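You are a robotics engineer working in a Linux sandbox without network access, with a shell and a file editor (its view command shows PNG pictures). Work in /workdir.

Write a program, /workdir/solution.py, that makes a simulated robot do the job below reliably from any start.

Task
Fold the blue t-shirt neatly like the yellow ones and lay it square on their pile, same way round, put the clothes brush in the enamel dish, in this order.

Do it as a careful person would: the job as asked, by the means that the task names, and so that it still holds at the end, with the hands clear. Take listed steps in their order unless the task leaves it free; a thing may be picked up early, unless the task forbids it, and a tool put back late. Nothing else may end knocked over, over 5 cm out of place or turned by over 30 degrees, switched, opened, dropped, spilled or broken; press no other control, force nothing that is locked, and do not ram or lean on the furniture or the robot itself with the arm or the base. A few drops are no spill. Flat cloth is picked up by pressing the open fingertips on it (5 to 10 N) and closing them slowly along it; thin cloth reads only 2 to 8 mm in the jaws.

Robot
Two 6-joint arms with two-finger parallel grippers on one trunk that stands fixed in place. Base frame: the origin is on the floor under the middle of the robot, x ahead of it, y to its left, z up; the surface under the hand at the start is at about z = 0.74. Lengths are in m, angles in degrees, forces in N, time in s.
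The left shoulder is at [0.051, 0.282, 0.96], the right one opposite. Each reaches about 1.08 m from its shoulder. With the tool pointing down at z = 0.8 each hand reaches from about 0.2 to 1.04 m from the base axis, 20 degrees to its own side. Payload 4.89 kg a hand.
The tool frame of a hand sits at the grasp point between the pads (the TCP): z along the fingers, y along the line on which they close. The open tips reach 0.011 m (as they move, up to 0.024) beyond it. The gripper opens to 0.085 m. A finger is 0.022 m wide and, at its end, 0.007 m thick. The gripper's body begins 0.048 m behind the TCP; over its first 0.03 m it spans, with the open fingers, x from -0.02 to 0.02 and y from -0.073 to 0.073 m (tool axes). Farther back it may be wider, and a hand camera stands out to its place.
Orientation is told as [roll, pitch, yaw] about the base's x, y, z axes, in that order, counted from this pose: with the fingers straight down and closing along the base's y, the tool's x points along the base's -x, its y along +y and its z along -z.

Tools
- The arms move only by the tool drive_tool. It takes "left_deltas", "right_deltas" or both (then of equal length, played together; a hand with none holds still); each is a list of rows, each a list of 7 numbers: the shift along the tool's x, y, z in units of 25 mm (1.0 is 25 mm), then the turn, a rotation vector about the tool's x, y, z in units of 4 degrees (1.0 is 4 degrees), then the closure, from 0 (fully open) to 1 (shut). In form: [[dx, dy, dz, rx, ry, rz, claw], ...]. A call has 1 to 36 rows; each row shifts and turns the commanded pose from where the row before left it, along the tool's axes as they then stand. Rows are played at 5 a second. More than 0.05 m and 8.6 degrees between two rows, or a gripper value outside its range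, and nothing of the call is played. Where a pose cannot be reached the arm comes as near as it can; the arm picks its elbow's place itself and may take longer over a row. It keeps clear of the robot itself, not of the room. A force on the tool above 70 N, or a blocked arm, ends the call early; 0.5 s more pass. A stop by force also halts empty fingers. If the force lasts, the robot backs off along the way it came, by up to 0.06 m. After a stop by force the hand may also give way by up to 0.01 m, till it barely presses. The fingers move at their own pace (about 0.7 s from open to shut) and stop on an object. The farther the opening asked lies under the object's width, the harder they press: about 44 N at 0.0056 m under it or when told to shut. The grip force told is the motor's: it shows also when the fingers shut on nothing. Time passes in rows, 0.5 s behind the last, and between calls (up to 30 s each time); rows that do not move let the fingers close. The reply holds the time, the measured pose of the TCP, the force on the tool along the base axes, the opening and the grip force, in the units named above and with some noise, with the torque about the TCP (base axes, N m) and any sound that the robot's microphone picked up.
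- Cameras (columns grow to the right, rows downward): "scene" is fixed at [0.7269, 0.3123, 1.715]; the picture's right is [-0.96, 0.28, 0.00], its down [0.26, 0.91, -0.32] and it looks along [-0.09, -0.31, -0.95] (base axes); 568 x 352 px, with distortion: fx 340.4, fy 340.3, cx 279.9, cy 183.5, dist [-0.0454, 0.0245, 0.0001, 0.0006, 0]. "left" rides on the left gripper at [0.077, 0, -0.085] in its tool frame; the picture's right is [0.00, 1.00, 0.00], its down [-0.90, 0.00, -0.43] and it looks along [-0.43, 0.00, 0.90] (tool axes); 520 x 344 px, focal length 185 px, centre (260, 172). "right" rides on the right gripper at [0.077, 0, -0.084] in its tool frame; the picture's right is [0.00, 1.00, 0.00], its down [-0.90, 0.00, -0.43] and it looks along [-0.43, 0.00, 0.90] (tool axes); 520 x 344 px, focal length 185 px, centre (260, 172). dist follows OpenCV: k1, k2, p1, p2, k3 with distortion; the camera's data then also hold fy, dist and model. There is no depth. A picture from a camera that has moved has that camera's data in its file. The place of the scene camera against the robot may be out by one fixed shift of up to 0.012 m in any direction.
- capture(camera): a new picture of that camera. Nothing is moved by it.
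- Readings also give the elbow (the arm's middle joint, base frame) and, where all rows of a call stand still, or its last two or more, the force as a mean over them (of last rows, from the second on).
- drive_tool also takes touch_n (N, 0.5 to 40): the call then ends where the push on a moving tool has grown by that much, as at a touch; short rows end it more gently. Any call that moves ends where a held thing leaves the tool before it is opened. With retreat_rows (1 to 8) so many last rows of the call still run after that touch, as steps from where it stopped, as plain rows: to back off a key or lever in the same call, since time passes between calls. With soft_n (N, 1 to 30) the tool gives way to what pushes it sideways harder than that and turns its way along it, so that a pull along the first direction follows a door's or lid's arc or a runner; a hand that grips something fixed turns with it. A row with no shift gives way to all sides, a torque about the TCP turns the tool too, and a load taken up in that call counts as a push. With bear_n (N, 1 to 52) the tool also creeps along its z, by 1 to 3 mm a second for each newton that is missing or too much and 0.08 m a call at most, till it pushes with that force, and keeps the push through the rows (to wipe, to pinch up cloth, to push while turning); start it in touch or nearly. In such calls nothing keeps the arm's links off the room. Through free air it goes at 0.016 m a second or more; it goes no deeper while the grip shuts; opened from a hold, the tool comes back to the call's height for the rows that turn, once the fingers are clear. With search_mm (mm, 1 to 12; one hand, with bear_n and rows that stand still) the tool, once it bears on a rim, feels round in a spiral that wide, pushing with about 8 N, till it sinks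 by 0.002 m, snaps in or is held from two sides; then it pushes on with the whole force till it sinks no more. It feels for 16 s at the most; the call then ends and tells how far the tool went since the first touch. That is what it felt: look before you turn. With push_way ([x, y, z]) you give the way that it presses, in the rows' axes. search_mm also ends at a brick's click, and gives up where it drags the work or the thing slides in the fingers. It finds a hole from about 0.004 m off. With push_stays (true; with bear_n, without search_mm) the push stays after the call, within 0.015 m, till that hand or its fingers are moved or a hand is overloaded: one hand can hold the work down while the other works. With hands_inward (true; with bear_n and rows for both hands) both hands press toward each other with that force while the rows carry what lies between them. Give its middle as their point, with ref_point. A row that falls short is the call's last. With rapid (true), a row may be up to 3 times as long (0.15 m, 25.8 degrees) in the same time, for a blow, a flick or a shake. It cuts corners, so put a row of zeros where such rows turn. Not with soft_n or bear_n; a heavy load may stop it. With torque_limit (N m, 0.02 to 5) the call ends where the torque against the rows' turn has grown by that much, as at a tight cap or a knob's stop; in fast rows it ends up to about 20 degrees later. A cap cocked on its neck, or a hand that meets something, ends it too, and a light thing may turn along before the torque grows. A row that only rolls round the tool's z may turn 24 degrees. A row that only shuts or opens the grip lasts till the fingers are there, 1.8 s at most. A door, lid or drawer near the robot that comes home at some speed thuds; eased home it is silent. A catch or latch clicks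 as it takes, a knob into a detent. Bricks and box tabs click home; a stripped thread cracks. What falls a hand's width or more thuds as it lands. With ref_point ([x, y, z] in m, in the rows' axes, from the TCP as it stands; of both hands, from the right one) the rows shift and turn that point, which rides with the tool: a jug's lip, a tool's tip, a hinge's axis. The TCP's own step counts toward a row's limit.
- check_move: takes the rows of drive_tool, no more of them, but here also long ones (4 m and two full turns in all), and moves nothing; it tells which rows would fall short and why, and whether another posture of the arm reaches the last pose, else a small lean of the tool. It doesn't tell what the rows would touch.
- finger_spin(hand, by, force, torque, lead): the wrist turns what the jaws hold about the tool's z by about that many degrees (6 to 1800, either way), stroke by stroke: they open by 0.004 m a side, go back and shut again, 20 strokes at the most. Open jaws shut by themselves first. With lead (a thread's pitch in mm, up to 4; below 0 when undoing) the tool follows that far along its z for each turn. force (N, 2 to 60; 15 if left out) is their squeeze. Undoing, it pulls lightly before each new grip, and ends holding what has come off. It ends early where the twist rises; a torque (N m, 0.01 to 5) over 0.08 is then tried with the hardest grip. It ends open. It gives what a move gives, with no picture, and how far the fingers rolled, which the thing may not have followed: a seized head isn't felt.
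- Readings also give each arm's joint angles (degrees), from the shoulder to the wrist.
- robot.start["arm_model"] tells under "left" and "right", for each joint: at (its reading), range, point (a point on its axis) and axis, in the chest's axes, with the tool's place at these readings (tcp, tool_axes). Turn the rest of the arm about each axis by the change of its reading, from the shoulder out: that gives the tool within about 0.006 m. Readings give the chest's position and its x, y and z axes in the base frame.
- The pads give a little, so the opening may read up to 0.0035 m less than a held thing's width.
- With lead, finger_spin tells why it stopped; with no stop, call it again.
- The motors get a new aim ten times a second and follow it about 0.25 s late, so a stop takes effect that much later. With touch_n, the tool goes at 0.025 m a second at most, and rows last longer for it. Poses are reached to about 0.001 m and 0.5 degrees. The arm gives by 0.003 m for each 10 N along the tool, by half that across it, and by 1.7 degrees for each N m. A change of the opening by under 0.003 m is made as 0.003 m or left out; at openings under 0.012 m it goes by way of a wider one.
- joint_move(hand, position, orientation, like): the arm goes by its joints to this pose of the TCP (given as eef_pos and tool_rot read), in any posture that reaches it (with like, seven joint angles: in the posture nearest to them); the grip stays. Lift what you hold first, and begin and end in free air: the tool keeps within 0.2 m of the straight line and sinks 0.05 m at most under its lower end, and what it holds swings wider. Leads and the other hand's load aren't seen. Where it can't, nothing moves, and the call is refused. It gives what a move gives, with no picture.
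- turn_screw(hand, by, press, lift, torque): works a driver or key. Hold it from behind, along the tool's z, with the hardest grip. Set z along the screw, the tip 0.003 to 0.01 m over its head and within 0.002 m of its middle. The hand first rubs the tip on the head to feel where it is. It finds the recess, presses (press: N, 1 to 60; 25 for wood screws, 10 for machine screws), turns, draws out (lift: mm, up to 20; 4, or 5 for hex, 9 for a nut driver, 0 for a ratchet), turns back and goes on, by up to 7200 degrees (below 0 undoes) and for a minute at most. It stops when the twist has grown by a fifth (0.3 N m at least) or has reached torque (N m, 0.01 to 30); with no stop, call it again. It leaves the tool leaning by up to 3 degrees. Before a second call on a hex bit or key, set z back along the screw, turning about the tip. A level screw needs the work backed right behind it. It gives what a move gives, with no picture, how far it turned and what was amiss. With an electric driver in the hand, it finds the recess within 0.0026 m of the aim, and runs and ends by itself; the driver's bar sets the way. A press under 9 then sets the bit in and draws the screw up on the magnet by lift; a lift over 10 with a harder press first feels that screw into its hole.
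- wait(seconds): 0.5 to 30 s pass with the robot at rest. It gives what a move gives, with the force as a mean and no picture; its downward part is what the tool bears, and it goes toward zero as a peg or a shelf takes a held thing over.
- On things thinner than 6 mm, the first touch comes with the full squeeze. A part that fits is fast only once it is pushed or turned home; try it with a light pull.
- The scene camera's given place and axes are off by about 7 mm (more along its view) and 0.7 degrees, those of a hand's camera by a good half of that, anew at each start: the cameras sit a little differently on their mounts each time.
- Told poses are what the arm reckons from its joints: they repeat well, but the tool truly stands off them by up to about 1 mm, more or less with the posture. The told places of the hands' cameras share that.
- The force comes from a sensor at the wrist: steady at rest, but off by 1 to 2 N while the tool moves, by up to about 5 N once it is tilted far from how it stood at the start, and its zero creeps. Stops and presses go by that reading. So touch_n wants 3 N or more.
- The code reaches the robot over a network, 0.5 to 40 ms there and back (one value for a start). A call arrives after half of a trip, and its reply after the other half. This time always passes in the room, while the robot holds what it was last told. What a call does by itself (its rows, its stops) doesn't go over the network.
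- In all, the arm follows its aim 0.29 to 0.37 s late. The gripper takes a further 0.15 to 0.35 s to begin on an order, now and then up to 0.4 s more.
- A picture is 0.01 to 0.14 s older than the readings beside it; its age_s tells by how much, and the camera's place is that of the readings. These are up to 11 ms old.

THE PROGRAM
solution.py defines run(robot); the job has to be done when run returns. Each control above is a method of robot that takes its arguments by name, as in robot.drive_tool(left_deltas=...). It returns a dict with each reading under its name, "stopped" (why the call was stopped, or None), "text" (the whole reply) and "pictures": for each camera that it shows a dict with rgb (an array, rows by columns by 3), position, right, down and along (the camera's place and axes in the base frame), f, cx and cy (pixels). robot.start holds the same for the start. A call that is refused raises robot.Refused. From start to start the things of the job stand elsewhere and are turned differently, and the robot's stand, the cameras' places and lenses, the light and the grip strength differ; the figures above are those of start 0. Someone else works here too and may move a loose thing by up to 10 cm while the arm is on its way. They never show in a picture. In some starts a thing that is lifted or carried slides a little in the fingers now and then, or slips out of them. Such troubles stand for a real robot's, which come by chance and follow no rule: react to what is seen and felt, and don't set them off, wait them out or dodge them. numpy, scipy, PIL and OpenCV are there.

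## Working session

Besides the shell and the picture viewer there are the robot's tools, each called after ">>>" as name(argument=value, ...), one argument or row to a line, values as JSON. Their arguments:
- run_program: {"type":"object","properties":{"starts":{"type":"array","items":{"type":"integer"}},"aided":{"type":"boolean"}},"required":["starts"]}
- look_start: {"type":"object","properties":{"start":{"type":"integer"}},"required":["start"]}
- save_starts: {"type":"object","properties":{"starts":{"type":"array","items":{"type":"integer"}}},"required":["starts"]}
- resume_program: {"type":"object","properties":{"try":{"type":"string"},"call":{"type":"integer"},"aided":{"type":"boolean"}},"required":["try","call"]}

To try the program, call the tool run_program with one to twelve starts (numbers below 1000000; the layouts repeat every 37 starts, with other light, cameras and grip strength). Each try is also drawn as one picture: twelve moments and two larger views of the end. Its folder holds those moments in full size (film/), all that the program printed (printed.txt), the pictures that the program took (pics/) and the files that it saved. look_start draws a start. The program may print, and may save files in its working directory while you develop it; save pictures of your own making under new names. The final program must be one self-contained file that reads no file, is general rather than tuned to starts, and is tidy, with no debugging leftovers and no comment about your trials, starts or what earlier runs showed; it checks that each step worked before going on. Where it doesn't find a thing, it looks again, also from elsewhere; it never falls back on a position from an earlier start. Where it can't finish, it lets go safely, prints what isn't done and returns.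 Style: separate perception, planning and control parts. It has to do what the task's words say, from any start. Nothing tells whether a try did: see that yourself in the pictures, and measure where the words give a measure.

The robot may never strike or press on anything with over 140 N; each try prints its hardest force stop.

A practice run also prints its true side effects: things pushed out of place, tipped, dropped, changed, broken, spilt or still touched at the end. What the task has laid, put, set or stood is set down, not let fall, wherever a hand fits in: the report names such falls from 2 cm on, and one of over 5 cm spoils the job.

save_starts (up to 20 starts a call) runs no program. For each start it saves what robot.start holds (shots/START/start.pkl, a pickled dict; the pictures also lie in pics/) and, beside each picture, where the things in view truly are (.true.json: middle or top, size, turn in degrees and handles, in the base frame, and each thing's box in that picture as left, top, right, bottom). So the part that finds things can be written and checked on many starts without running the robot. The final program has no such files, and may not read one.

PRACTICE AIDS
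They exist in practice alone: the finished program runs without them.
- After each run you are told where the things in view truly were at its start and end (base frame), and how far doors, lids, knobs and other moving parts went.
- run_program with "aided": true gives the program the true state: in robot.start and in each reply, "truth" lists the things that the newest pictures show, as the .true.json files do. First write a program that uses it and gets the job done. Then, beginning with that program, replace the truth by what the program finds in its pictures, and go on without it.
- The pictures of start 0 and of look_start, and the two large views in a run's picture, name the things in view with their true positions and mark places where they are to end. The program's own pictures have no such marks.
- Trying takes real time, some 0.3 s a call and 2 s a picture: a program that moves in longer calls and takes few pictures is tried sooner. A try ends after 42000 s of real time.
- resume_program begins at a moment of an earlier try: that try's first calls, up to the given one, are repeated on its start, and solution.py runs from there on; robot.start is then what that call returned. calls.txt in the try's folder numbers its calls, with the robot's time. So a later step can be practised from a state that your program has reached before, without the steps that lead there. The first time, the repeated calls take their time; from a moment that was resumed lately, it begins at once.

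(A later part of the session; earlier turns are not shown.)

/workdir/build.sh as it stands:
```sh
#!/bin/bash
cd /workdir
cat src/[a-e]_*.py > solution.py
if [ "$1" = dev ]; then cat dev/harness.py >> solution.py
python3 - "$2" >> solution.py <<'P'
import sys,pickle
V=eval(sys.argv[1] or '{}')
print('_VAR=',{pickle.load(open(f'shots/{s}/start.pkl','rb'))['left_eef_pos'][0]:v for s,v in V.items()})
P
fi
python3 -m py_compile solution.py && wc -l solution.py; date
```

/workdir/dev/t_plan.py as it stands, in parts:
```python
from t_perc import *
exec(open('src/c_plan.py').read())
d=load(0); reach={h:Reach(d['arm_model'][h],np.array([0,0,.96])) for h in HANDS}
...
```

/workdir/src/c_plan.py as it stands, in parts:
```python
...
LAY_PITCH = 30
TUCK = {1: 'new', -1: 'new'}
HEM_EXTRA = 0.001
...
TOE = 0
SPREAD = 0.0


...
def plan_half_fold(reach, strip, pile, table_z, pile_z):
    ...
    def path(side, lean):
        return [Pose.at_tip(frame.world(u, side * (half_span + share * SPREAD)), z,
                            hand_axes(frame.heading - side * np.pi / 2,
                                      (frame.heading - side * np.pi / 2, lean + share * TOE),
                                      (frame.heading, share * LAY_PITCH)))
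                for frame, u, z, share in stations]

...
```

View /workdir/view/a.png

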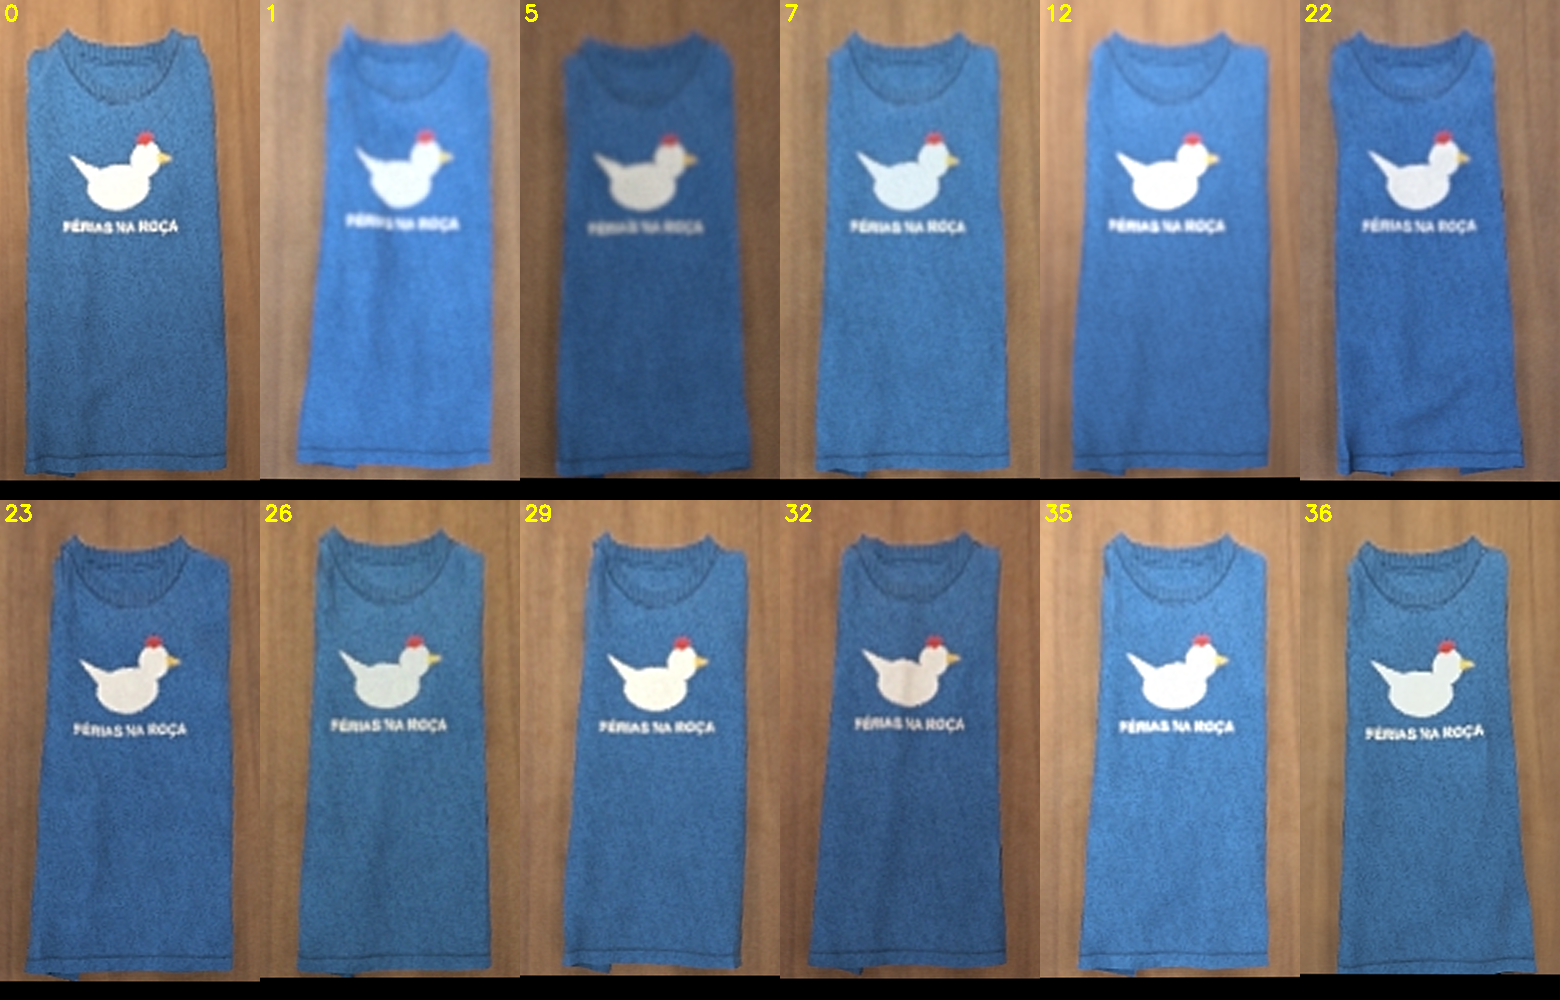

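View /workdir/view/m.png

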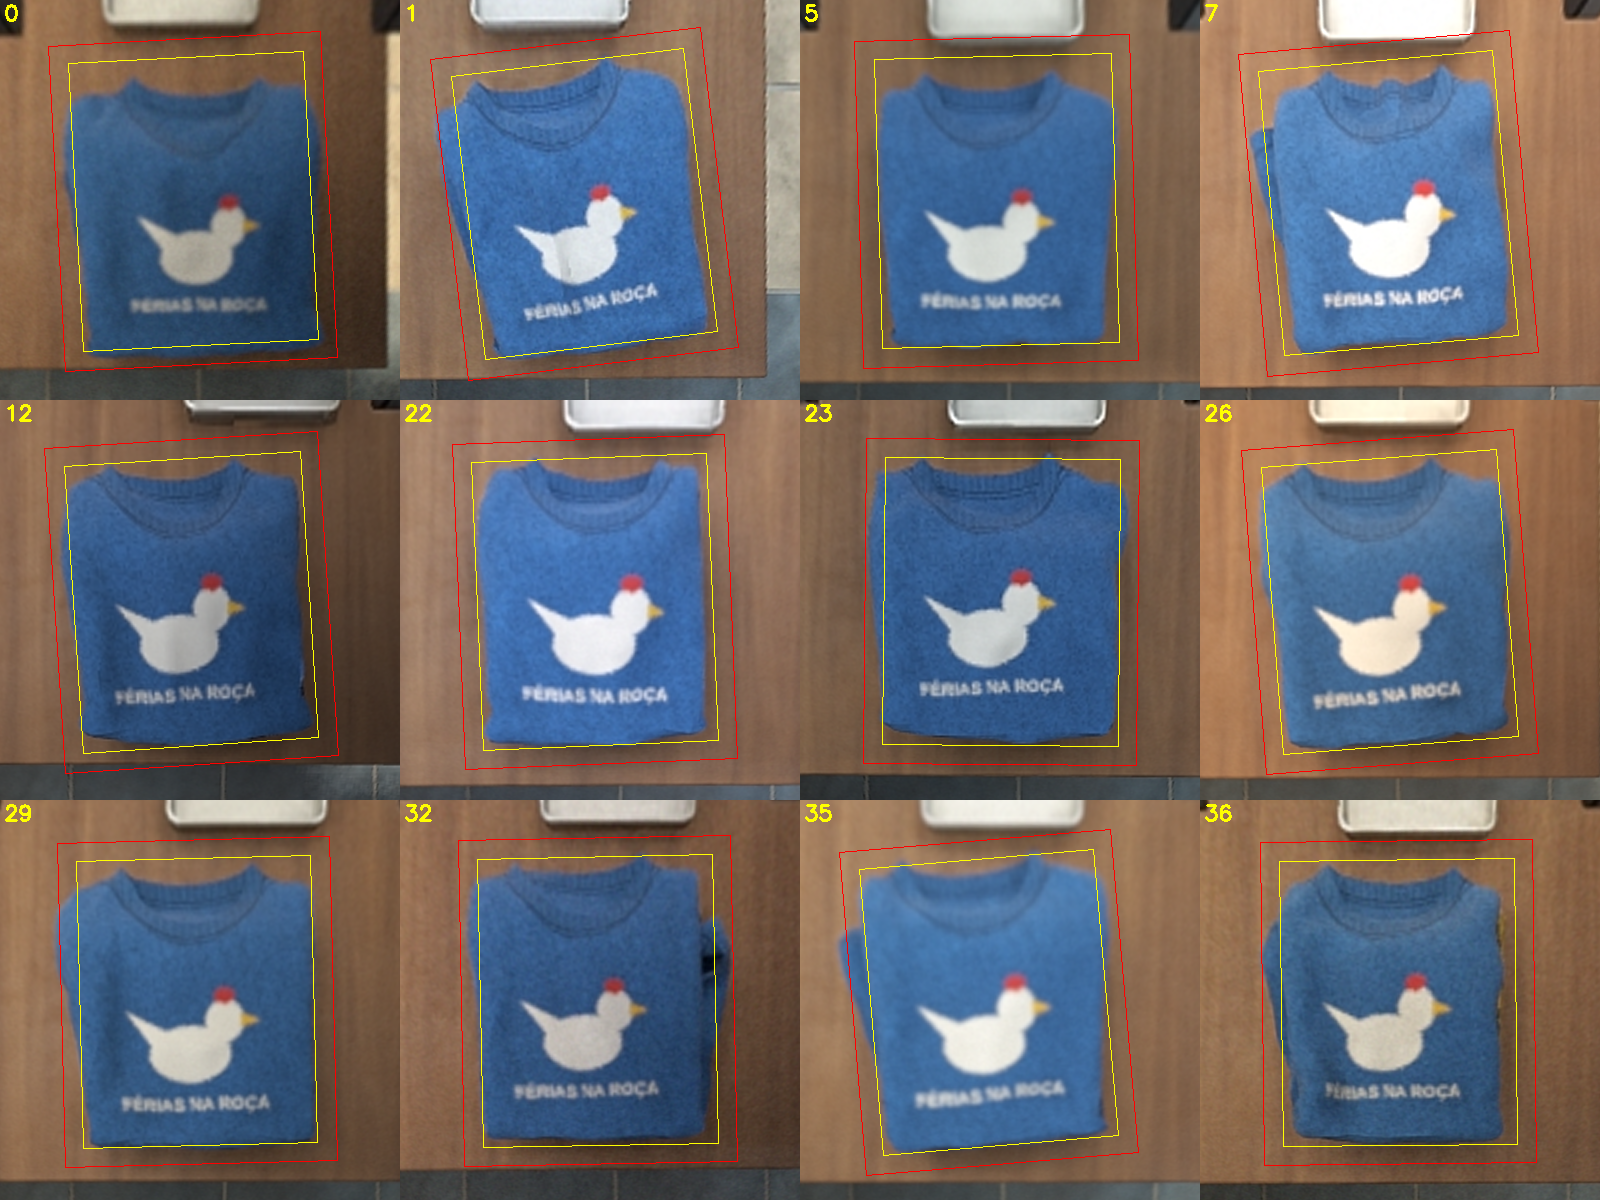

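```bash
cd /workdir && python3 - <<'E'
s=open('src/c_plan.py').read()
s=s.replace("TOE = 0\n","TOE = {1: 10, -1: 10}\n").replace("share * TOE)","share * TOE[side])").replace("SPREAD = 0.0\n","SPREAD = 0.004\n")
s=s.replace("TUCK = {1: 'new', -1: 'new'}","TUCK = {1: 'taut', -1: 'new'}")
open('src/c_plan.py','w').write(s)
E
T1="TAPER={1:.009,-1:.005},HEM_EXTRA=-.002"; T2="TOE={1:15,-1:15},TAPER={1:.005,-1:.003},HEM_EXTRA=-.003"; T3="TOE={1:16,-1:8},TAPER={1:.009,-1:.005},HEM_EXTRA=-.002"; T4="TOE={1:20,-1:20},TAPER={1:.003,-1:.001},HEM_EXTRA=-.004"
./build.sh dev "{2:dict($T1),8:dict($T1),14:dict($T1,LAY_DRAG=.02),9:dict($T2),19:dict($T2),18:dict($T2,LAY_DRAG=.02),10:dict($T3),13:dict($T3),28:dict($T3,LAY_DRAG=.02),3:dict($T4),34:dict($T4),20:dict($T4,SPREAD=.008)}" && for s in 2 3 34 20; do python3 dev/fake.py $s 2>&1 | tail -2; done
```

```text
1184 solution.py
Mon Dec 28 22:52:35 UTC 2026
packet overhang [-5. -2.  0. -2.] widths [183, 184, 184, 182, 183]
2 t 123.8 brush-dish [0.001 0.   ] shirt-pile [0.002 0.001] unused set()
packet overhang [-6. -2.  0. -2.] widths [184, 184, 184, 184, 186]
3 t 123.2 brush-dish [0.002 0.   ] shirt-pile [ 0.004 -0.001] unused set()
packet overhang [-5. -2.  0. -2.] widths [182, 184, 182, 184, 182]
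34 t 122.8 brush-dish [0.002 0.   ] shirt-pile [ 0.004 -0.   ] unused set()
packet overhang [-6. -2.  0. -2.] widths [184, 185, 184, 184, 184]
20 t 123.2 brush-dish [0.001 0.   ] shirt-pile [0.003 0.   ] unused set()
```

>>> run_program(
  starts=[2,8,14,9,19,18,10,13,28,3,34,20],
  aided=true,
)

```text
start 2: the program ran to its end; ended at 148 s after 92 calls; force stops 0; side effects: none; picture: runs/013_start2/film.png
truly, at the start (base frame, m): blue t-shirt middle [0.776, 0.24, 0.742], its own corners (two of the hem, then the upper outer ends) [[0.545, 0.407, 0.742], [0.545, 0.074, 0.742], [0.891, -0.012, 0.743], [0.891, 0.492, 0.743]], the middle of its top edge [0.979, 0.24, 0.742], 100% lying open; clothes brush middle [0.667, 0.588, 0.755], turned -170.0 degrees; enamel dish top [0.9, -0.14, 0.744], turned -90.0 degrees; folded yellow t-shirt middle [0.659, -0.123, 0.771], turned -95.0 degrees; folded yellow t-shirt middle [0.668, -0.136, 0.75], turned -98.0 degrees
truly, at the end (base frame, m): blue t-shirt middle [0.649, -0.124, 0.798], its own corners (two of the hem, then the upper outer ends) [[0.727, -0.084, 0.787], [0.714, -0.149, 0.788], [0.702, -0.093, 0.804], [0.679, -0.174, 0.806]], the middle of its top edge [0.764, -0.127, 0.783], 27% lying open; clothes brush middle [0.901, -0.139, 0.759], turned 90.0 degrees; enamel dish top [0.9, -0.14, 0.744], turned -90.0 degrees; peanut sweet middle [0.64, 0.775, 0.749], turned -87.0 degrees; coconut bar middle [0.76, 0.775, 0.749], turned -87.0 degrees
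truly, parts that move: green mailer right inner wall turns from 90 (shut) to 0 (open) degrees: 0 at the start, 0 to 0 on the way, 0 at the end; green mailer right wall top turns from 90 (shut) to 0 (open) degrees: 0 at the start, 0 to 0 on the way, 0 at the end; green mailer right outer wall turns from 90 (shut) to 0 (open) degrees: -0 at the start, -0 to -0 on the way, -0 at the end; green mailer right back ear turns from 90 (shut) to 0 (open) degrees: 0 at the start, 0 to 0 on the way, 0 at the end; green mailer right front ear turns from 90 (shut) to 0 (open) degrees: -0 at the start, -0 to -0 on the way, -0 at the end; green mailer right lid wing turns from 90 (shut) to 0 (open) degrees: 0 at the start, 0 to 0 on the way, 0 at the end
{'TAPER': {1: 0.009, -1: 0.005}, 'HEM_EXTRA': -0.002}
packet overhang [-4.  3. -1. -1.] widths [175, 177, 180, 185, 184]

start 8: the program ran to its end; ended at 145 s after 90 calls; force stops 0; side effects: none; picture: runs/013_start8/film.png
truly, at the start (base frame, m): blue t-shirt middle [0.776, 0.14, 0.742], its own corners (two of the hem, then the upper outer ends) [[0.545, 0.307, 0.742], [0.545, -0.026, 0.742], [0.891, -0.112, 0.743], [0.891, 0.392, 0.743]], the middle of its top edge [0.979, 0.14, 0.742], 100% lying open; clothes brush middle [0.675, 0.376, 0.755], turned -144.0 degrees; enamel dish top [0.9, -0.24, 0.744], turned -90.0 degrees; folded yellow t-shirt middle [0.661, -0.239, 0.771], turned -89.0 degrees; folded yellow t-shirt middle [0.671, -0.247, 0.75], turned -92.0 degrees; enamel dish middle [0.9, -0.24, 0.75], turned -90.0 degrees; peanut sweet middle [0.64, 0.675, 0.749], turned -87.0 degrees
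truly, at the end (base frame, m): blue t-shirt middle [0.65, -0.241, 0.798], its own corners (two of the hem, then the upper outer ends) [[0.727, -0.208, 0.785], [0.724, -0.25, 0.794], [0.707, -0.205, 0.8], [0.684, -0.293, 0.798]], the middle of its top edge [0.768, -0.239, 0.802], 26% lying open; clothes brush middle [0.902, -0.236, 0.759], turned -90.0 degrees; enamel dish top [0.9, -0.24, 0.744], turned -90.0 degrees; peanut sweet middle [0.64, 0.675, 0.749], turned -87.0 degrees; folded yellow t-shirt middle [0.661, -0.239, 0.771], turned -89.0 degrees; folded yellow t-shirt middle [0.671, -0.247, 0.75], turned -92.0 degrees
truly, parts that move: green mailer right inner wall turns from 90 (shut) to 0 (open) degrees: 0 at the start, 0 to 0 on the way, 0 at the end
{'TAPER': {1: 0.009, -1: 0.005}, 'HEM_EXTRA': -0.002}
packet overhang [-1. -2. -8. -4.] widths [170, 170, 172, 176, 172]

start 14: the program ran to its end; ended at 148 s after 90 calls; force stops 0; side effects: none; picture: runs/013_start14/film.png
truly, at the start (base frame, m): blue t-shirt middle [0.776, 0.09, 0.742], its own corners (two of the hem, then the upper outer ends) [[0.545, 0.257, 0.742], [0.545, -0.076, 0.742], [0.891, -0.162, 0.743], [0.891, 0.342, 0.743]], the middle of its top edge [0.979, 0.09, 0.742], 100% lying open; clothes brush middle [0.687, 0.393, 0.755], turned -172.0 degrees; enamel dish top [0.9, -0.29, 0.744], turned -90.0 degrees; folded yellow t-shirt middle [0.655, -0.31, 0.771], turned -85.0 degrees; folded yellow t-shirt middle [0.669, -0.315, 0.75], turned -88.0 degrees; peanut sweet middle [0.64, 0.625, 0.749], turned -87.0 degrees; coconut bar middle [0.76, 0.625, 0.749], turned -87.0 degrees; enamel dish middle [0.9, -0.29, 0.75], turned -90.0 degrees
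truly, at the end (base frame, m): blue t-shirt middle [0.645, -0.314, 0.797], its own corners (two of the hem, then the upper outer ends) [[0.725, -0.264, 0.789], [0.712, -0.313, 0.795], [0.697, -0.296, 0.799], [0.7, -0.358, 0.806]], the middle of its top edge [0.762, -0.313, 0.783], 28% lying open; clothes brush middle [0.899, -0.29, 0.759], turned -90.0 degrees; enamel dish top [0.9, -0.29, 0.744], turned -90.0 degrees; peanut sweet middle [0.64, 0.625, 0.749], turned -87.0 degrees; coconut bar middle [0.76, 0.625, 0.749], turned -87.0 degrees; folded yellow t-shirt middle [0.655, -0.31, 0.771], turned -85.0 degrees; folded yellow t-shirt middle [0.669, -0.315, 0.75], turned -88.0 degrees
truly, parts that move: green mailer right inner wall turns from 90 (shut) to 0 (open) degrees: 0 at the start, 0 to 0 on the way, 0 at the end; green mailer right wall top turns from 90 (shut) to 0 (open) degrees: 0 at the start, 0 to 0 on the way, 0 at the end; green mailer right outer wall turns from 90 (shut) to 0 (open) degrees: -0 at the start, -0 to -0 on the way, -0 at the end; green mailer right back ear turns from 90 (shut) to 0 (open) degrees: 0 at the start, 0 to 0 on the way, 0 at the end
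{'TAPER': {1: 0.009, -1: 0.005}, 'HEM_EXTRA': -0.002, 'LAY_DRAG': 0.02}
packet overhang [-5. 14. -2.  5.] widths [176, 174, 191, 205, 195]

start 9: the program ran to its end; ended at 147 s after 90 calls; force stops 0; side effects: none; picture: runs/013_start9/film.png
truly, at the start (base frame, m): blue t-shirt middle [0.776, 0.14, 0.742], its own corners (two of the hem, then the upper outer ends) [[0.545, 0.307, 0.742], [0.545, -0.026, 0.742], [0.891, -0.112, 0.743], [0.891, 0.392, 0.743]], the middle of its top edge [0.979, 0.14, 0.742], 100% lying open; clothes brush middle [0.775, 0.444, 0.755], turned -87.0 degrees; enamel dish top [0.9, -0.24, 0.744], turned -90.0 degrees; folded yellow t-shirt middle [0.664, -0.226, 0.771], turned -84.0 degrees; folded yellow t-shirt middle [0.678, -0.229, 0.75], turned -87.0 degrees
truly, at the end (base frame, m): blue t-shirt middle [0.653, -0.227, 0.798], its own corners (two of the hem, then the upper outer ends) [[0.725, -0.186, 0.789], [0.718, -0.24, 0.789], [0.718, -0.229, 0.786], [0.711, -0.263, 0.812]], the middle of its top edge [0.767, -0.21, 0.783], 28% lying open; clothes brush middle [0.895, -0.244, 0.759], turned -90.0 degrees; enamel dish top [0.9, -0.24, 0.744], turned -90.0 degrees; peanut sweet middle [0.64, 0.675, 0.749], turned -87.0 degrees; coconut bar middle [0.76, 0.675, 0.749], turned -87.0 degrees; green mailer right inner wall middle [0.661, 0.803, 0.741], turned to 0.0 degrees (shut 90.0, open 0.0)
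truly, parts that move: green mailer right inner wall turns from 90 (shut) to 0 (open) degrees: 0 at the start, 0 to 0 on the way, 0 at the end
{'TOE': {1: 15, -1: 15}, 'TAPER': {1: 0.005, -1: 0.003}, 'HEM_EXTRA': -0.003}
packet overhang [-2. 10. -5.  4.] widths [178, 178, 186, 193, 198]

start 19: the program ran to its end; ended at 168 s after 110 calls; force stops 0; side effects: none; picture: runs/013_start19/film.png
truly, at the start (base frame, m): blue t-shirt middle [0.826, 0.14, 0.742], its own corners (two of the hem, then the upper outer ends) [[0.595, 0.307, 0.742], [0.595, -0.026, 0.742], [0.941, -0.112, 0.743], [0.941, 0.392, 0.743]], the middle of its top edge [1.029, 0.14, 0.742], 100% lying open; clothes brush middle [0.774, 0.384, 0.755], turned -77.0 degrees; enamel dish top [0.95, -0.24, 0.744], turned -90.0 degrees; folded yellow t-shirt middle [0.71, -0.225, 0.771], turned -85.0 degrees; folded yellow t-shirt middle [0.724, -0.23, 0.75], turned -88.0 degrees; peanut sweet middle [0.69, 0.675, 0.749], turned -87.0 degrees
truly, at the end (base frame, m): blue t-shirt middle [0.701, -0.225, 0.797], its own corners (two of the hem, then the upper outer ends) [[0.785, -0.182, 0.785], [0.777, -0.243, 0.786], [0.743, -0.221, 0.794], [0.757, -0.257, 0.802]], the middle of its top edge [0.814, -0.213, 0.787], 28% lying open; clothes brush middle [0.946, -0.243, 0.759], turned -90.0 degrees; enamel dish top [0.95, -0.24, 0.744], turned -90.0 degrees; peanut sweet middle [0.69, 0.675, 0.749], turned -87.0 degrees; coconut bar middle [0.81, 0.675, 0.749], turned -87.0 degrees; green mailer right inner wall middle [0.711, 0.803, 0.741], turned to 0.0 degrees (shut 90.0, open 0.0); green mailer right wall top middle [0.711, 0.835, 0.741], turned to 0.0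 degrees (shut 90.0, open 0.0); green mailer right front ear middle [0.629, 0.876, 0.741], turned to -0.0 degrees (shut 90.0, open 0.0); green mailer right outer wall middle [0.711, 0.867, 0.741], turned to -0.0 degrees (shut 90.0, open 0.0)
truly, parts that move: green mailer right inner wall turns from 90 (shut) to 0 (open) degrees: 0 at the start, 0 to 0 on the way, 0 at the end; green mailer right wall top turns from 90 (shut) to 0 (open) degrees: 0 at the start, 0 to 0 on the way, 0 at the end; green mailer right front ear turns from 90 (shut) to 0 (open) degrees: -0 at the start, -0 to -0 on the way, -0 at the end; green mailer right outer wall turns from 90 (shut) to 0 (open) degrees: -0 at the start, -0 to -0 on the way, -0 at the end
{'TOE': {1: 15, -1: 15}, 'TAPER': {1: 0.005, -1: 0.003}, 'HEM_EXTRA': -0.003}
packet overhang [-3.  1. -3.  9.] widths [180, 179, 181, 187, 188]

start 18: the program ran to its end; ended at 142 s after 90 calls; force stops 0; side effects: none; picture: runs/013_start18/film.png
truly, at the start (base frame, m): blue t-shirt middle [0.776, 0.09, 0.742], its own corners (two of the hem, then the upper outer ends) [[0.545, 0.257, 0.742], [0.545, -0.076, 0.742], [0.891, -0.162, 0.743], [0.891, 0.342, 0.743]], the middle of its top edge [0.979, 0.09, 0.742], 100% lying open; clothes brush middle [0.69, 0.295, 0.755], turned -105.0 degrees; enamel dish top [0.9, -0.29, 0.744], turned -90.0 degrees; folded yellow t-shirt middle [0.665, -0.252, 0.771], turned -87.0 degrees; folded yellow t-shirt middle [0.677, -0.258, 0.75], turned -90.0 degrees; enamel dish middle [0.9, -0.29, 0.75], turned -90.0 degrees; peanut sweet middle [0.64, 0.625, 0.749], turned -87.0 degrees; coconut bar middle [0.76, 0.625, 0.749], turned -87.0 degrees
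truly, at the end (base frame, m): blue t-shirt middle [0.653, -0.256, 0.797], its own corners (two of the hem, then the upper outer ends) [[0.713, -0.193, 0.785], [0.716, -0.271, 0.789], [0.686, -0.22, 0.796], [0.699, -0.298, 0.807]], the middle of its top edge [0.772, -0.245, 0.783], 28% lying open; clothes brush middle [0.898, -0.293, 0.759], turned -90.0 degrees; enamel dish top [0.9, -0.29, 0.744], turned -90.0 degrees; peanut sweet middle [0.64, 0.625, 0.749], turned -87.0 degrees; folded yellow t-shirt middle [0.665, -0.252, 0.771], turned -87.0 degrees; folded yellow t-shirt middle [0.677, -0.258, 0.75], turned -90.0 degrees
{'TOE': {1: 15, -1: 15}, 'TAPER': {1: 0.005, -1: 0.003}, 'HEM_EXTRA': -0.003, 'LAY_DRAG': 0.02}
packet overhang [-4.  6. -2.  0.] widths [180, 180, 186, 190, 182]

start 10: the program ran to its end; ended at 145 s after 90 calls; force stops 0; side effects: none; picture: runs/013_start10/film.png
truly, at the start (base frame, m): blue t-shirt middle [0.776, 0.14, 0.742], its own corners (two of the hem, then the upper outer ends) [[0.545, 0.307, 0.742], [0.545, -0.026, 0.742], [0.891, -0.112, 0.743], [0.891, 0.392, 0.743]], the middle of its top edge [0.979, 0.14, 0.742], 100% lying open; clothes brush middle [0.695, 0.374, 0.755], turned -46.0 degrees; enamel dish top [0.9, -0.24, 0.744], turned -90.0 degrees; folded yellow t-shirt middle [0.667, -0.25, 0.771], turned -96.0 degrees; folded yellow t-shirt middle [0.676, -0.264, 0.75], turned -99.0 degrees; peanut sweet middle [0.64, 0.675, 0.749], turned -87.0 degrees; enamel dish middle [0.9, -0.24, 0.75], turned -90.0 degrees
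truly, at the end (base frame, m): blue t-shirt middle [0.656, -0.255, 0.797], its own corners (two of the hem, then the upper outer ends) [[0.737, -0.237, 0.789], [0.734, -0.283, 0.79], [0.703, -0.254, 0.793], [0.688, -0.3, 0.805]], the middle of its top edge [0.77, -0.271, 0.783], 28% lying open; clothes brush middle [0.897, -0.244, 0.759], turned -90.0 degrees; enamel dish top [0.9, -0.24, 0.744], turned -90.0 degrees; peanut sweet middle [0.64, 0.675, 0.749], turned -87.0 degrees; coconut bar middle [0.76, 0.675, 0.749], turned -87.0 degrees; green mailer right inner wall middle [0.661, 0.803, 0.741], turned to 0.0 degrees (shut 90.0, open 0.0); folded yellow t-shirt middle [0.667, -0.25, 0.771], turned -96.0 degrees; green mailer right outer wall middle [0.661, 0.867, 0.741], turned to -0.0 degrees (shut 90.0, open 0.0); folded yellow t-shirt middle [0.676, -0.264, 0.75], turned -99.0 degrees
truly, parts that move: green mailer right inner wall turns from 90 (shut) to 0 (open) degrees: 0 at the start, 0 to 0 on the way, 0 at the end; green mailer right outer wall turns from 90 (shut) to 0 (open) degrees: -0 at the start, -0 to -0 on the way, -0 at the end
{'TOE': {1: 16, -1: 8}, 'TAPER': {1: 0.009, -1: 0.005}, 'HEM_EXTRA': -0.002}
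packet overhang [-2.  9. -4. -5.] widths [182, 181, 183, 187, 185]

start 13: the program ran to its end; ended at 140 s after 90 calls; force stops 0; side effects: none; picture: runs/013_start13/film.png
truly, at the start (base frame, m): blue t-shirt middle [0.776, 0.19, 0.742], its own corners (two of the hem, then the upper outer ends) [[0.545, 0.357, 0.742], [0.545, 0.024, 0.742], [0.891, -0.062, 0.743], [0.891, 0.442, 0.743]], the middle of its top edge [0.979, 0.19, 0.742], 100% lying open; clothes brush middle [0.686, 0.395, 0.755], turned -106.0 degrees; enamel dish top [0.9, -0.19, 0.744], turned -90.0 degrees; folded yellow t-shirt middle [0.658, -0.185, 0.771], turned -94.0 degrees; folded yellow t-shirt middle [0.667, -0.198, 0.75], turned -97.0 degrees
truly, at the end (base frame, m): blue t-shirt middle [0.649, -0.185, 0.799], its own corners (two of the hem, then the upper outer ends) [[0.744, -0.164, 0.786], [0.713, -0.195, 0.79], [0.69, -0.198, 0.805], [0.7, -0.231, 0.814]], the middle of its top edge [0.758, -0.192, 0.783], 27% lying open; clothes brush middle [0.898, -0.193, 0.759], turned -91.0 degrees; enamel dish top [0.9, -0.19, 0.744], turned -90.0 degrees; peanut sweet middle [0.64, 0.725, 0.749], turned -87.0 degrees; coconut bar middle [0.76, 0.725, 0.749], turned -87.0 degrees
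{'TOE': {1: 20, -1: 20}, 'TAPER': {1: 0.003, -1: 0.001}, 'HEM_EXTRA': -0.004}
packet overhang [-5. -1. -5.  3.] widths [177, 175, 178, 180, 182]

start 28: the program ran to its end; ended at 145 s after 90 calls; force stops 0; side effects: none; picture: runs/013_start28/film.png
truly, at the start (base frame, m): blue t-shirt middle [0.776, 0.14, 0.742], its own corners (two of the hem, then the upper outer ends) [[0.545, 0.307, 0.742], [0.545, -0.026, 0.742], [0.891, -0.112, 0.743], [0.891, 0.392, 0.743]], the middle of its top edge [0.979, 0.14, 0.742], 100% lying open; clothes brush middle [0.696, 0.484, 0.755], turned 60.0 degrees; enamel dish top [0.9, -0.24, 0.744], turned -90.0 degrees; folded yellow t-shirt middle [0.655, -0.222, 0.771], turned -91.0 degrees; folded yellow t-shirt middle [0.665, -0.231, 0.75], turned -93.0 degrees; peanut sweet middle [0.64, 0.675, 0.749], turned -87.0 degrees; enamel dish middle [0.9, -0.24, 0.75], turned -90.0 degrees; coconut bar middle [0.76, 0.675, 0.749], turned -87.0 degrees
truly, at the end (base frame, m): blue t-shirt middle [0.646, -0.224, 0.799], its own corners (two of the hem, then the upper outer ends) [[0.711, -0.208, 0.79], [0.716, -0.253, 0.796], [0.676, -0.234, 0.799], [0.694, -0.268, 0.81]], the middle of its top edge [0.757, -0.223, 0.783], 27% lying open; clothes brush middle [0.903, -0.242, 0.759], turned 91.0 degrees; enamel dish top [0.9, -0.24, 0.744], turned -90.0 degrees; peanut sweet middle [0.64, 0.675, 0.749], turned -87.0 degrees; coconut bar middle [0.76, 0.675, 0.749], turned -87.0 degrees; green mailer right inner wall middle [0.661, 0.803, 0.741], turned to 0.0 degrees (shut 90.0, open 0.0); green mailer right wall top middle [0.661, 0.835, 0.741], turned to 0.0 degrees (shut 90.0, open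 0.0); green mailer right front ear middle [0.579, 0.876, 0.741], turned to -0.0 degrees (shut 90.0, open 0.0); green mailer right outer wall middle [0.661, 0.867, 0.741], turned to -0.0 degrees (shut 90.0, open 0.0)
truly, parts that move: green mailer right inner wall turns from 90 (shut) to 0 (open) degrees: 0 at the start, 0 to 0 on the way, 0 at the end; green mailer right wall top turns from 90 (shut) to 0 (open) degrees: 0 at the start, 0 to 0 on the way, 0 at the end; green mailer right front ear turns from 90 (shut) to 0 (open) degrees: -0 at the start, -0 to -0 on the way, -0 at the end; green mailer right outer wall turns from 90 (shut) to 0 (open) degrees: -0 at the start, -0 to -0 on the way, -0 at the end; green mailer right back ear turns from 90 (shut) to 0 (open) degrees: 0 at the start, 0 to 0 on the way, 0 at the end; green mailer right lid wing turns from 90 (shut) to 0 (open) degrees: 0 at the start, 0 to 0 on the way, 0 at the end
{'TOE': {1: 16, -1: 8}, 'TAPER': {1: 0.009, -1: 0.005}, 'HEM_EXTRA': -0.002, 'LAY_DRAG': 0.02}
packet overhang [-4.  3. -4.  1.] widths [172, 174, 184, 188, 184]

start 3: the program ran to its end; ended at 153 s after 98 calls; force stops 0; side effects: none; picture: runs/013_start3/film.png
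truly, at the start (base frame, m): blue t-shirt middle [0.776, 0.24, 0.742], its own corners (two of the hem, then the upper outer ends) [[0.545, 0.407, 0.742], [0.545, 0.074, 0.742], [0.891, -0.012, 0.743], [0.891, 0.492, 0.743]], the middle of its top edge [0.979, 0.24, 0.742], 100% lying open; clothes brush middle [0.625, 0.602, 0.755], turned -161.0 degrees; enamel dish top [0.9, -0.14, 0.744], turned -90.0 degrees; folded yellow t-shirt middle [0.671, -0.134, 0.771], turned -89.0 degrees; folded yellow t-shirt middle [0.682, -0.142, 0.75], turned -92.0 degrees; peanut sweet middle [0.64, 0.775, 0.749], turned -87.0 degrees
truly, at the end (base frame, m): blue t-shirt middle [0.664, -0.137, 0.797], its own corners (two of the hem, then the upper outer ends) [[0.764, -0.092, 0.789], [0.729, -0.167, 0.797], [0.704, -0.134, 0.792], [0.705, -0.185, 0.807]], the middle of its top edge [0.775, -0.125, 0.783], 27% lying open; clothes brush middle [0.902, -0.141, 0.759], turned 90.0 degrees; enamel dish top [0.9, -0.14, 0.744], turned -90.0 degrees; peanut sweet middle [0.64, 0.775, 0.749], turned -87.0 degrees; coconut bar middle [0.76, 0.775, 0.749], turned -87.0 degrees
truly, parts that move: green mailer right inner wall turns from 90 (shut) to 0 (open) degrees: 0 at the start, 0 to 0 on the way, 0 at the end; green mailer right wall top turns from 90 (shut) to 0 (open) degrees: 0 at the start, 0 to 0 on the way, 0 at the end; green mailer right outer wall turns from 90 (shut) to 0 (open) degrees: -0 at the start, -0 to -0 on the way, -0 at the end; green mailer right front ear turns from 90 (shut) to 0 (open) degrees: -0 at the start, -0 to -0 on the way, -0 at the end; green mailer right back ear turns from 90 (shut) to 0 (open) degrees: 0 at the start, 0 to 0 on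 the way, 0 at the end; green mailer right lid wing turns from 90 (shut) to 0 (open) degrees: 0 at the start, 0 to 0 on the way, 0 at the end; green mailer front wall turns from 90 (shut) to 0 (open) degrees: 0 at the start, 0 to 0 on the way, 0 at the end; green mailer back wall turns from 90 (shut) to 0 (open) degrees: -0 at the start, -0 to -0 on the way, -0 at the end
{'TOE': {1: 20, -1: 20}, 'TAPER': {1: 0.003, -1: 0.001}, 'HEM_EXTRA': -0.004}
packet overhang [-5.  7. -3.  2.] widths [180, 178, 184, 190, 190]

start 34: the program ran to its end; ended at 145 s after 90 calls; force stops 0; side effects: none; picture: runs/013_start34/film.png
truly, at the start (base frame, m): blue t-shirt middle [0.826, 0.14, 0.742], its own corners (two of the hem, then the upper outer ends) [[0.595, 0.307, 0.742], [0.595, -0.026, 0.742], [0.941, -0.112, 0.743], [0.941, 0.392, 0.743]], the middle of its top edge [1.029, 0.14, 0.742], 100% lying open; clothes brush middle [0.83, 0.441, 0.755], turned -117.0 degrees; enamel dish top [0.95, -0.24, 0.744], turned -90.0 degrees; folded yellow t-shirt middle [0.707, -0.217, 0.771], turned -89.0 degrees; folded yellow t-shirt middle [0.718, -0.226, 0.75], turned -92.0 degrees; peanut sweet middle [0.69, 0.675, 0.749], turned -87.0 degrees
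truly, at the end (base frame, m): blue t-shirt middle [0.697, -0.219, 0.798], its own corners (two of the hem, then the upper outer ends) [[0.77, -0.195, 0.786], [0.785, -0.243, 0.789], [0.76, -0.221, 0.786], [0.757, -0.236, 0.807]], the middle of its top edge [0.806, -0.214, 0.783], 28% lying open; clothes brush middle [0.945, -0.242, 0.759], turned -89.0 degrees; enamel dish top [0.95, -0.24, 0.744], turned -90.0 degrees; peanut sweet middle [0.69, 0.675, 0.749], turned -87.0 degrees; coconut bar middle [0.81, 0.675, 0.749], turned -87.0 degrees; green mailer right inner wall middle [0.711, 0.803, 0.741], turned to 0.0 degrees (shut 90.0, open 0.0); green mailer right wall top middle [0.711, 0.835, 0.741], turned to 0.0 degrees (shut 90.0, open 0.0); green mailer right front ear middle [0.629, 0.876, 0.741], turned to -0.0 degrees (shut 90.0, open 0.0); green mailer right outer wall middle [0.711, 0.867, 0.741], turned to -0.0 degrees (shut 90.0, open 0.0)
truly, parts that move: green mailer right inner wall turns from 90 (shut) to 0 (open) degrees: 0 at the start, 0 to 0 on the way, 0 at the end; green mailer right wall top turns from 90 (shut) to 0 (open) degrees: 0 at the start, 0 to 0 on the way, 0 at the end; green mailer right front ear turns from 90 (shut) to 0 (open) degrees: -0 at the start, -0 to -0 on the way, -0 at the end; green mailer right outer wall turns from 90 (shut) to 0 (open) degrees: -0 at the start, -0 to -0 on the way, -0 at the end; green mailer right back ear turns from 90 (shut) to 0 (open) degrees: 0 at the start, 0 to 0 on the way, 0 at the end; green mailer right lid wing turns from 90 (shut) to 0 (open) degrees: 0 at the start, 0 to 0 on the way, 0 at the end
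{'TOE': {1: 20, -1: 20}, 'TAPER': {1: 0.003, -1: 0.001}, 'HEM_EXTRA': -0.004}
packet overhang [-1. 13. -8.  0.] widths [176, 182, 188, 194, 196]

start 20: the program ran to its end; ended at 163 s after 110 calls; force stops 0; side effects: none; picture: runs/013_start20/film.png
truly, at the start (base frame, m): blue t-shirt middle [0.776, 0.09, 0.742], its own corners (two of the hem, then the upper outer ends) [[0.545, 0.257, 0.742], [0.545, -0.076, 0.742], [0.891, -0.162, 0.743], [0.891, 0.342, 0.743]], the middle of its top edge [0.979, 0.09, 0.742], 100% lying open; clothes brush middle [0.681, 0.41, 0.755], turned -26.0 degrees; enamel dish top [0.9, -0.29, 0.744], turned -90.0 degrees; folded yellow t-shirt middle [0.66, -0.278, 0.771], turned -91.0 degrees; folded yellow t-shirt middle [0.67, -0.288, 0.75], turned -94.0 degrees; peanut sweet middle [0.64, 0.625, 0.749], turned -87.0 degrees; coconut bar middle [0.76, 0.625, 0.749], turned -87.0 degrees
truly, at the end (base frame, m): blue t-shirt middle [0.654, -0.284, 0.798], its own corners (two of the hem, then the upper outer ends) [[0.736, -0.264, 0.786], [0.727, -0.308, 0.792], [0.715, -0.268, 0.795], [0.694, -0.332, 0.81]], the middle of its top edge [0.76, -0.29, 0.783], 26% lying open; clothes brush middle [0.902, -0.294, 0.759], turned -90.0 degrees; enamel dish top [0.9, -0.29, 0.744], turned -90.0 degrees; peanut sweet middle [0.64, 0.625, 0.749], turned -87.0 degrees; coconut bar middle [0.76, 0.625, 0.749], turned -87.0 degrees; green mailer right inner wall middle [0.661, 0.753, 0.741], turned to 0.0 degrees (shut 90.0, open 0.0); green mailer right wall top middle [0.661, 0.785, 0.741], turned to 0.0 degrees (shut 90.0, open 0.0); green mailer right front ear middle [0.579, 0.826, 0.741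], turned to -0.0 degrees (shut 90.0, open 0.0); green mailer right outer wall middle [0.661, 0.817, 0.741], turned to -0.0 degrees (shut 90.0, open 0.0); folded yellow t-shirt middle [0.66, -0.278, 0.771], turned -91.0 degrees; folded yellow t-shirt middle [0.67, -0.288, 0.75], turned -94.0 degrees; green mailer right back ear middle [0.742, 0.826, 0.741], turned to 0.0 degrees (shut 90.0, open 0.0)
truly, parts that move: green mailer right inner wall turns from 90 (shut) to 0 (open) degrees: 0 at the start, 0 to 0 on the way, 0 at the end; green mailer right wall top turns from 90 (shut) to 0 (open) degrees: 0 at the start, 0 to 0 on the way, 0 at the end; green mailer right outer wall turns from 90 (shut) to 0 (open) degrees: -0 at the start, -0 to -0 on the way, -0 at the end; green mailer right back ear turns from 90 (shut) to 0 (open) degrees: 0 at the start, 0 to 0 on the way, 0 at the end; green mailer right front ear turns from 90 (shut) to 0 (open) degrees: -0 at the start, -0 to -0 on the way, -0 at the end
{'TOE': {1: 20, -1: 20}, 'TAPER': {1: 0.003, -1: 0.001}, 'HEM_EXTRA': -0.004, 'SPREAD': 0.008}
packet overhang [-8. 16. -4. -4.] widths [172, 174, 176, 186, 184]
```

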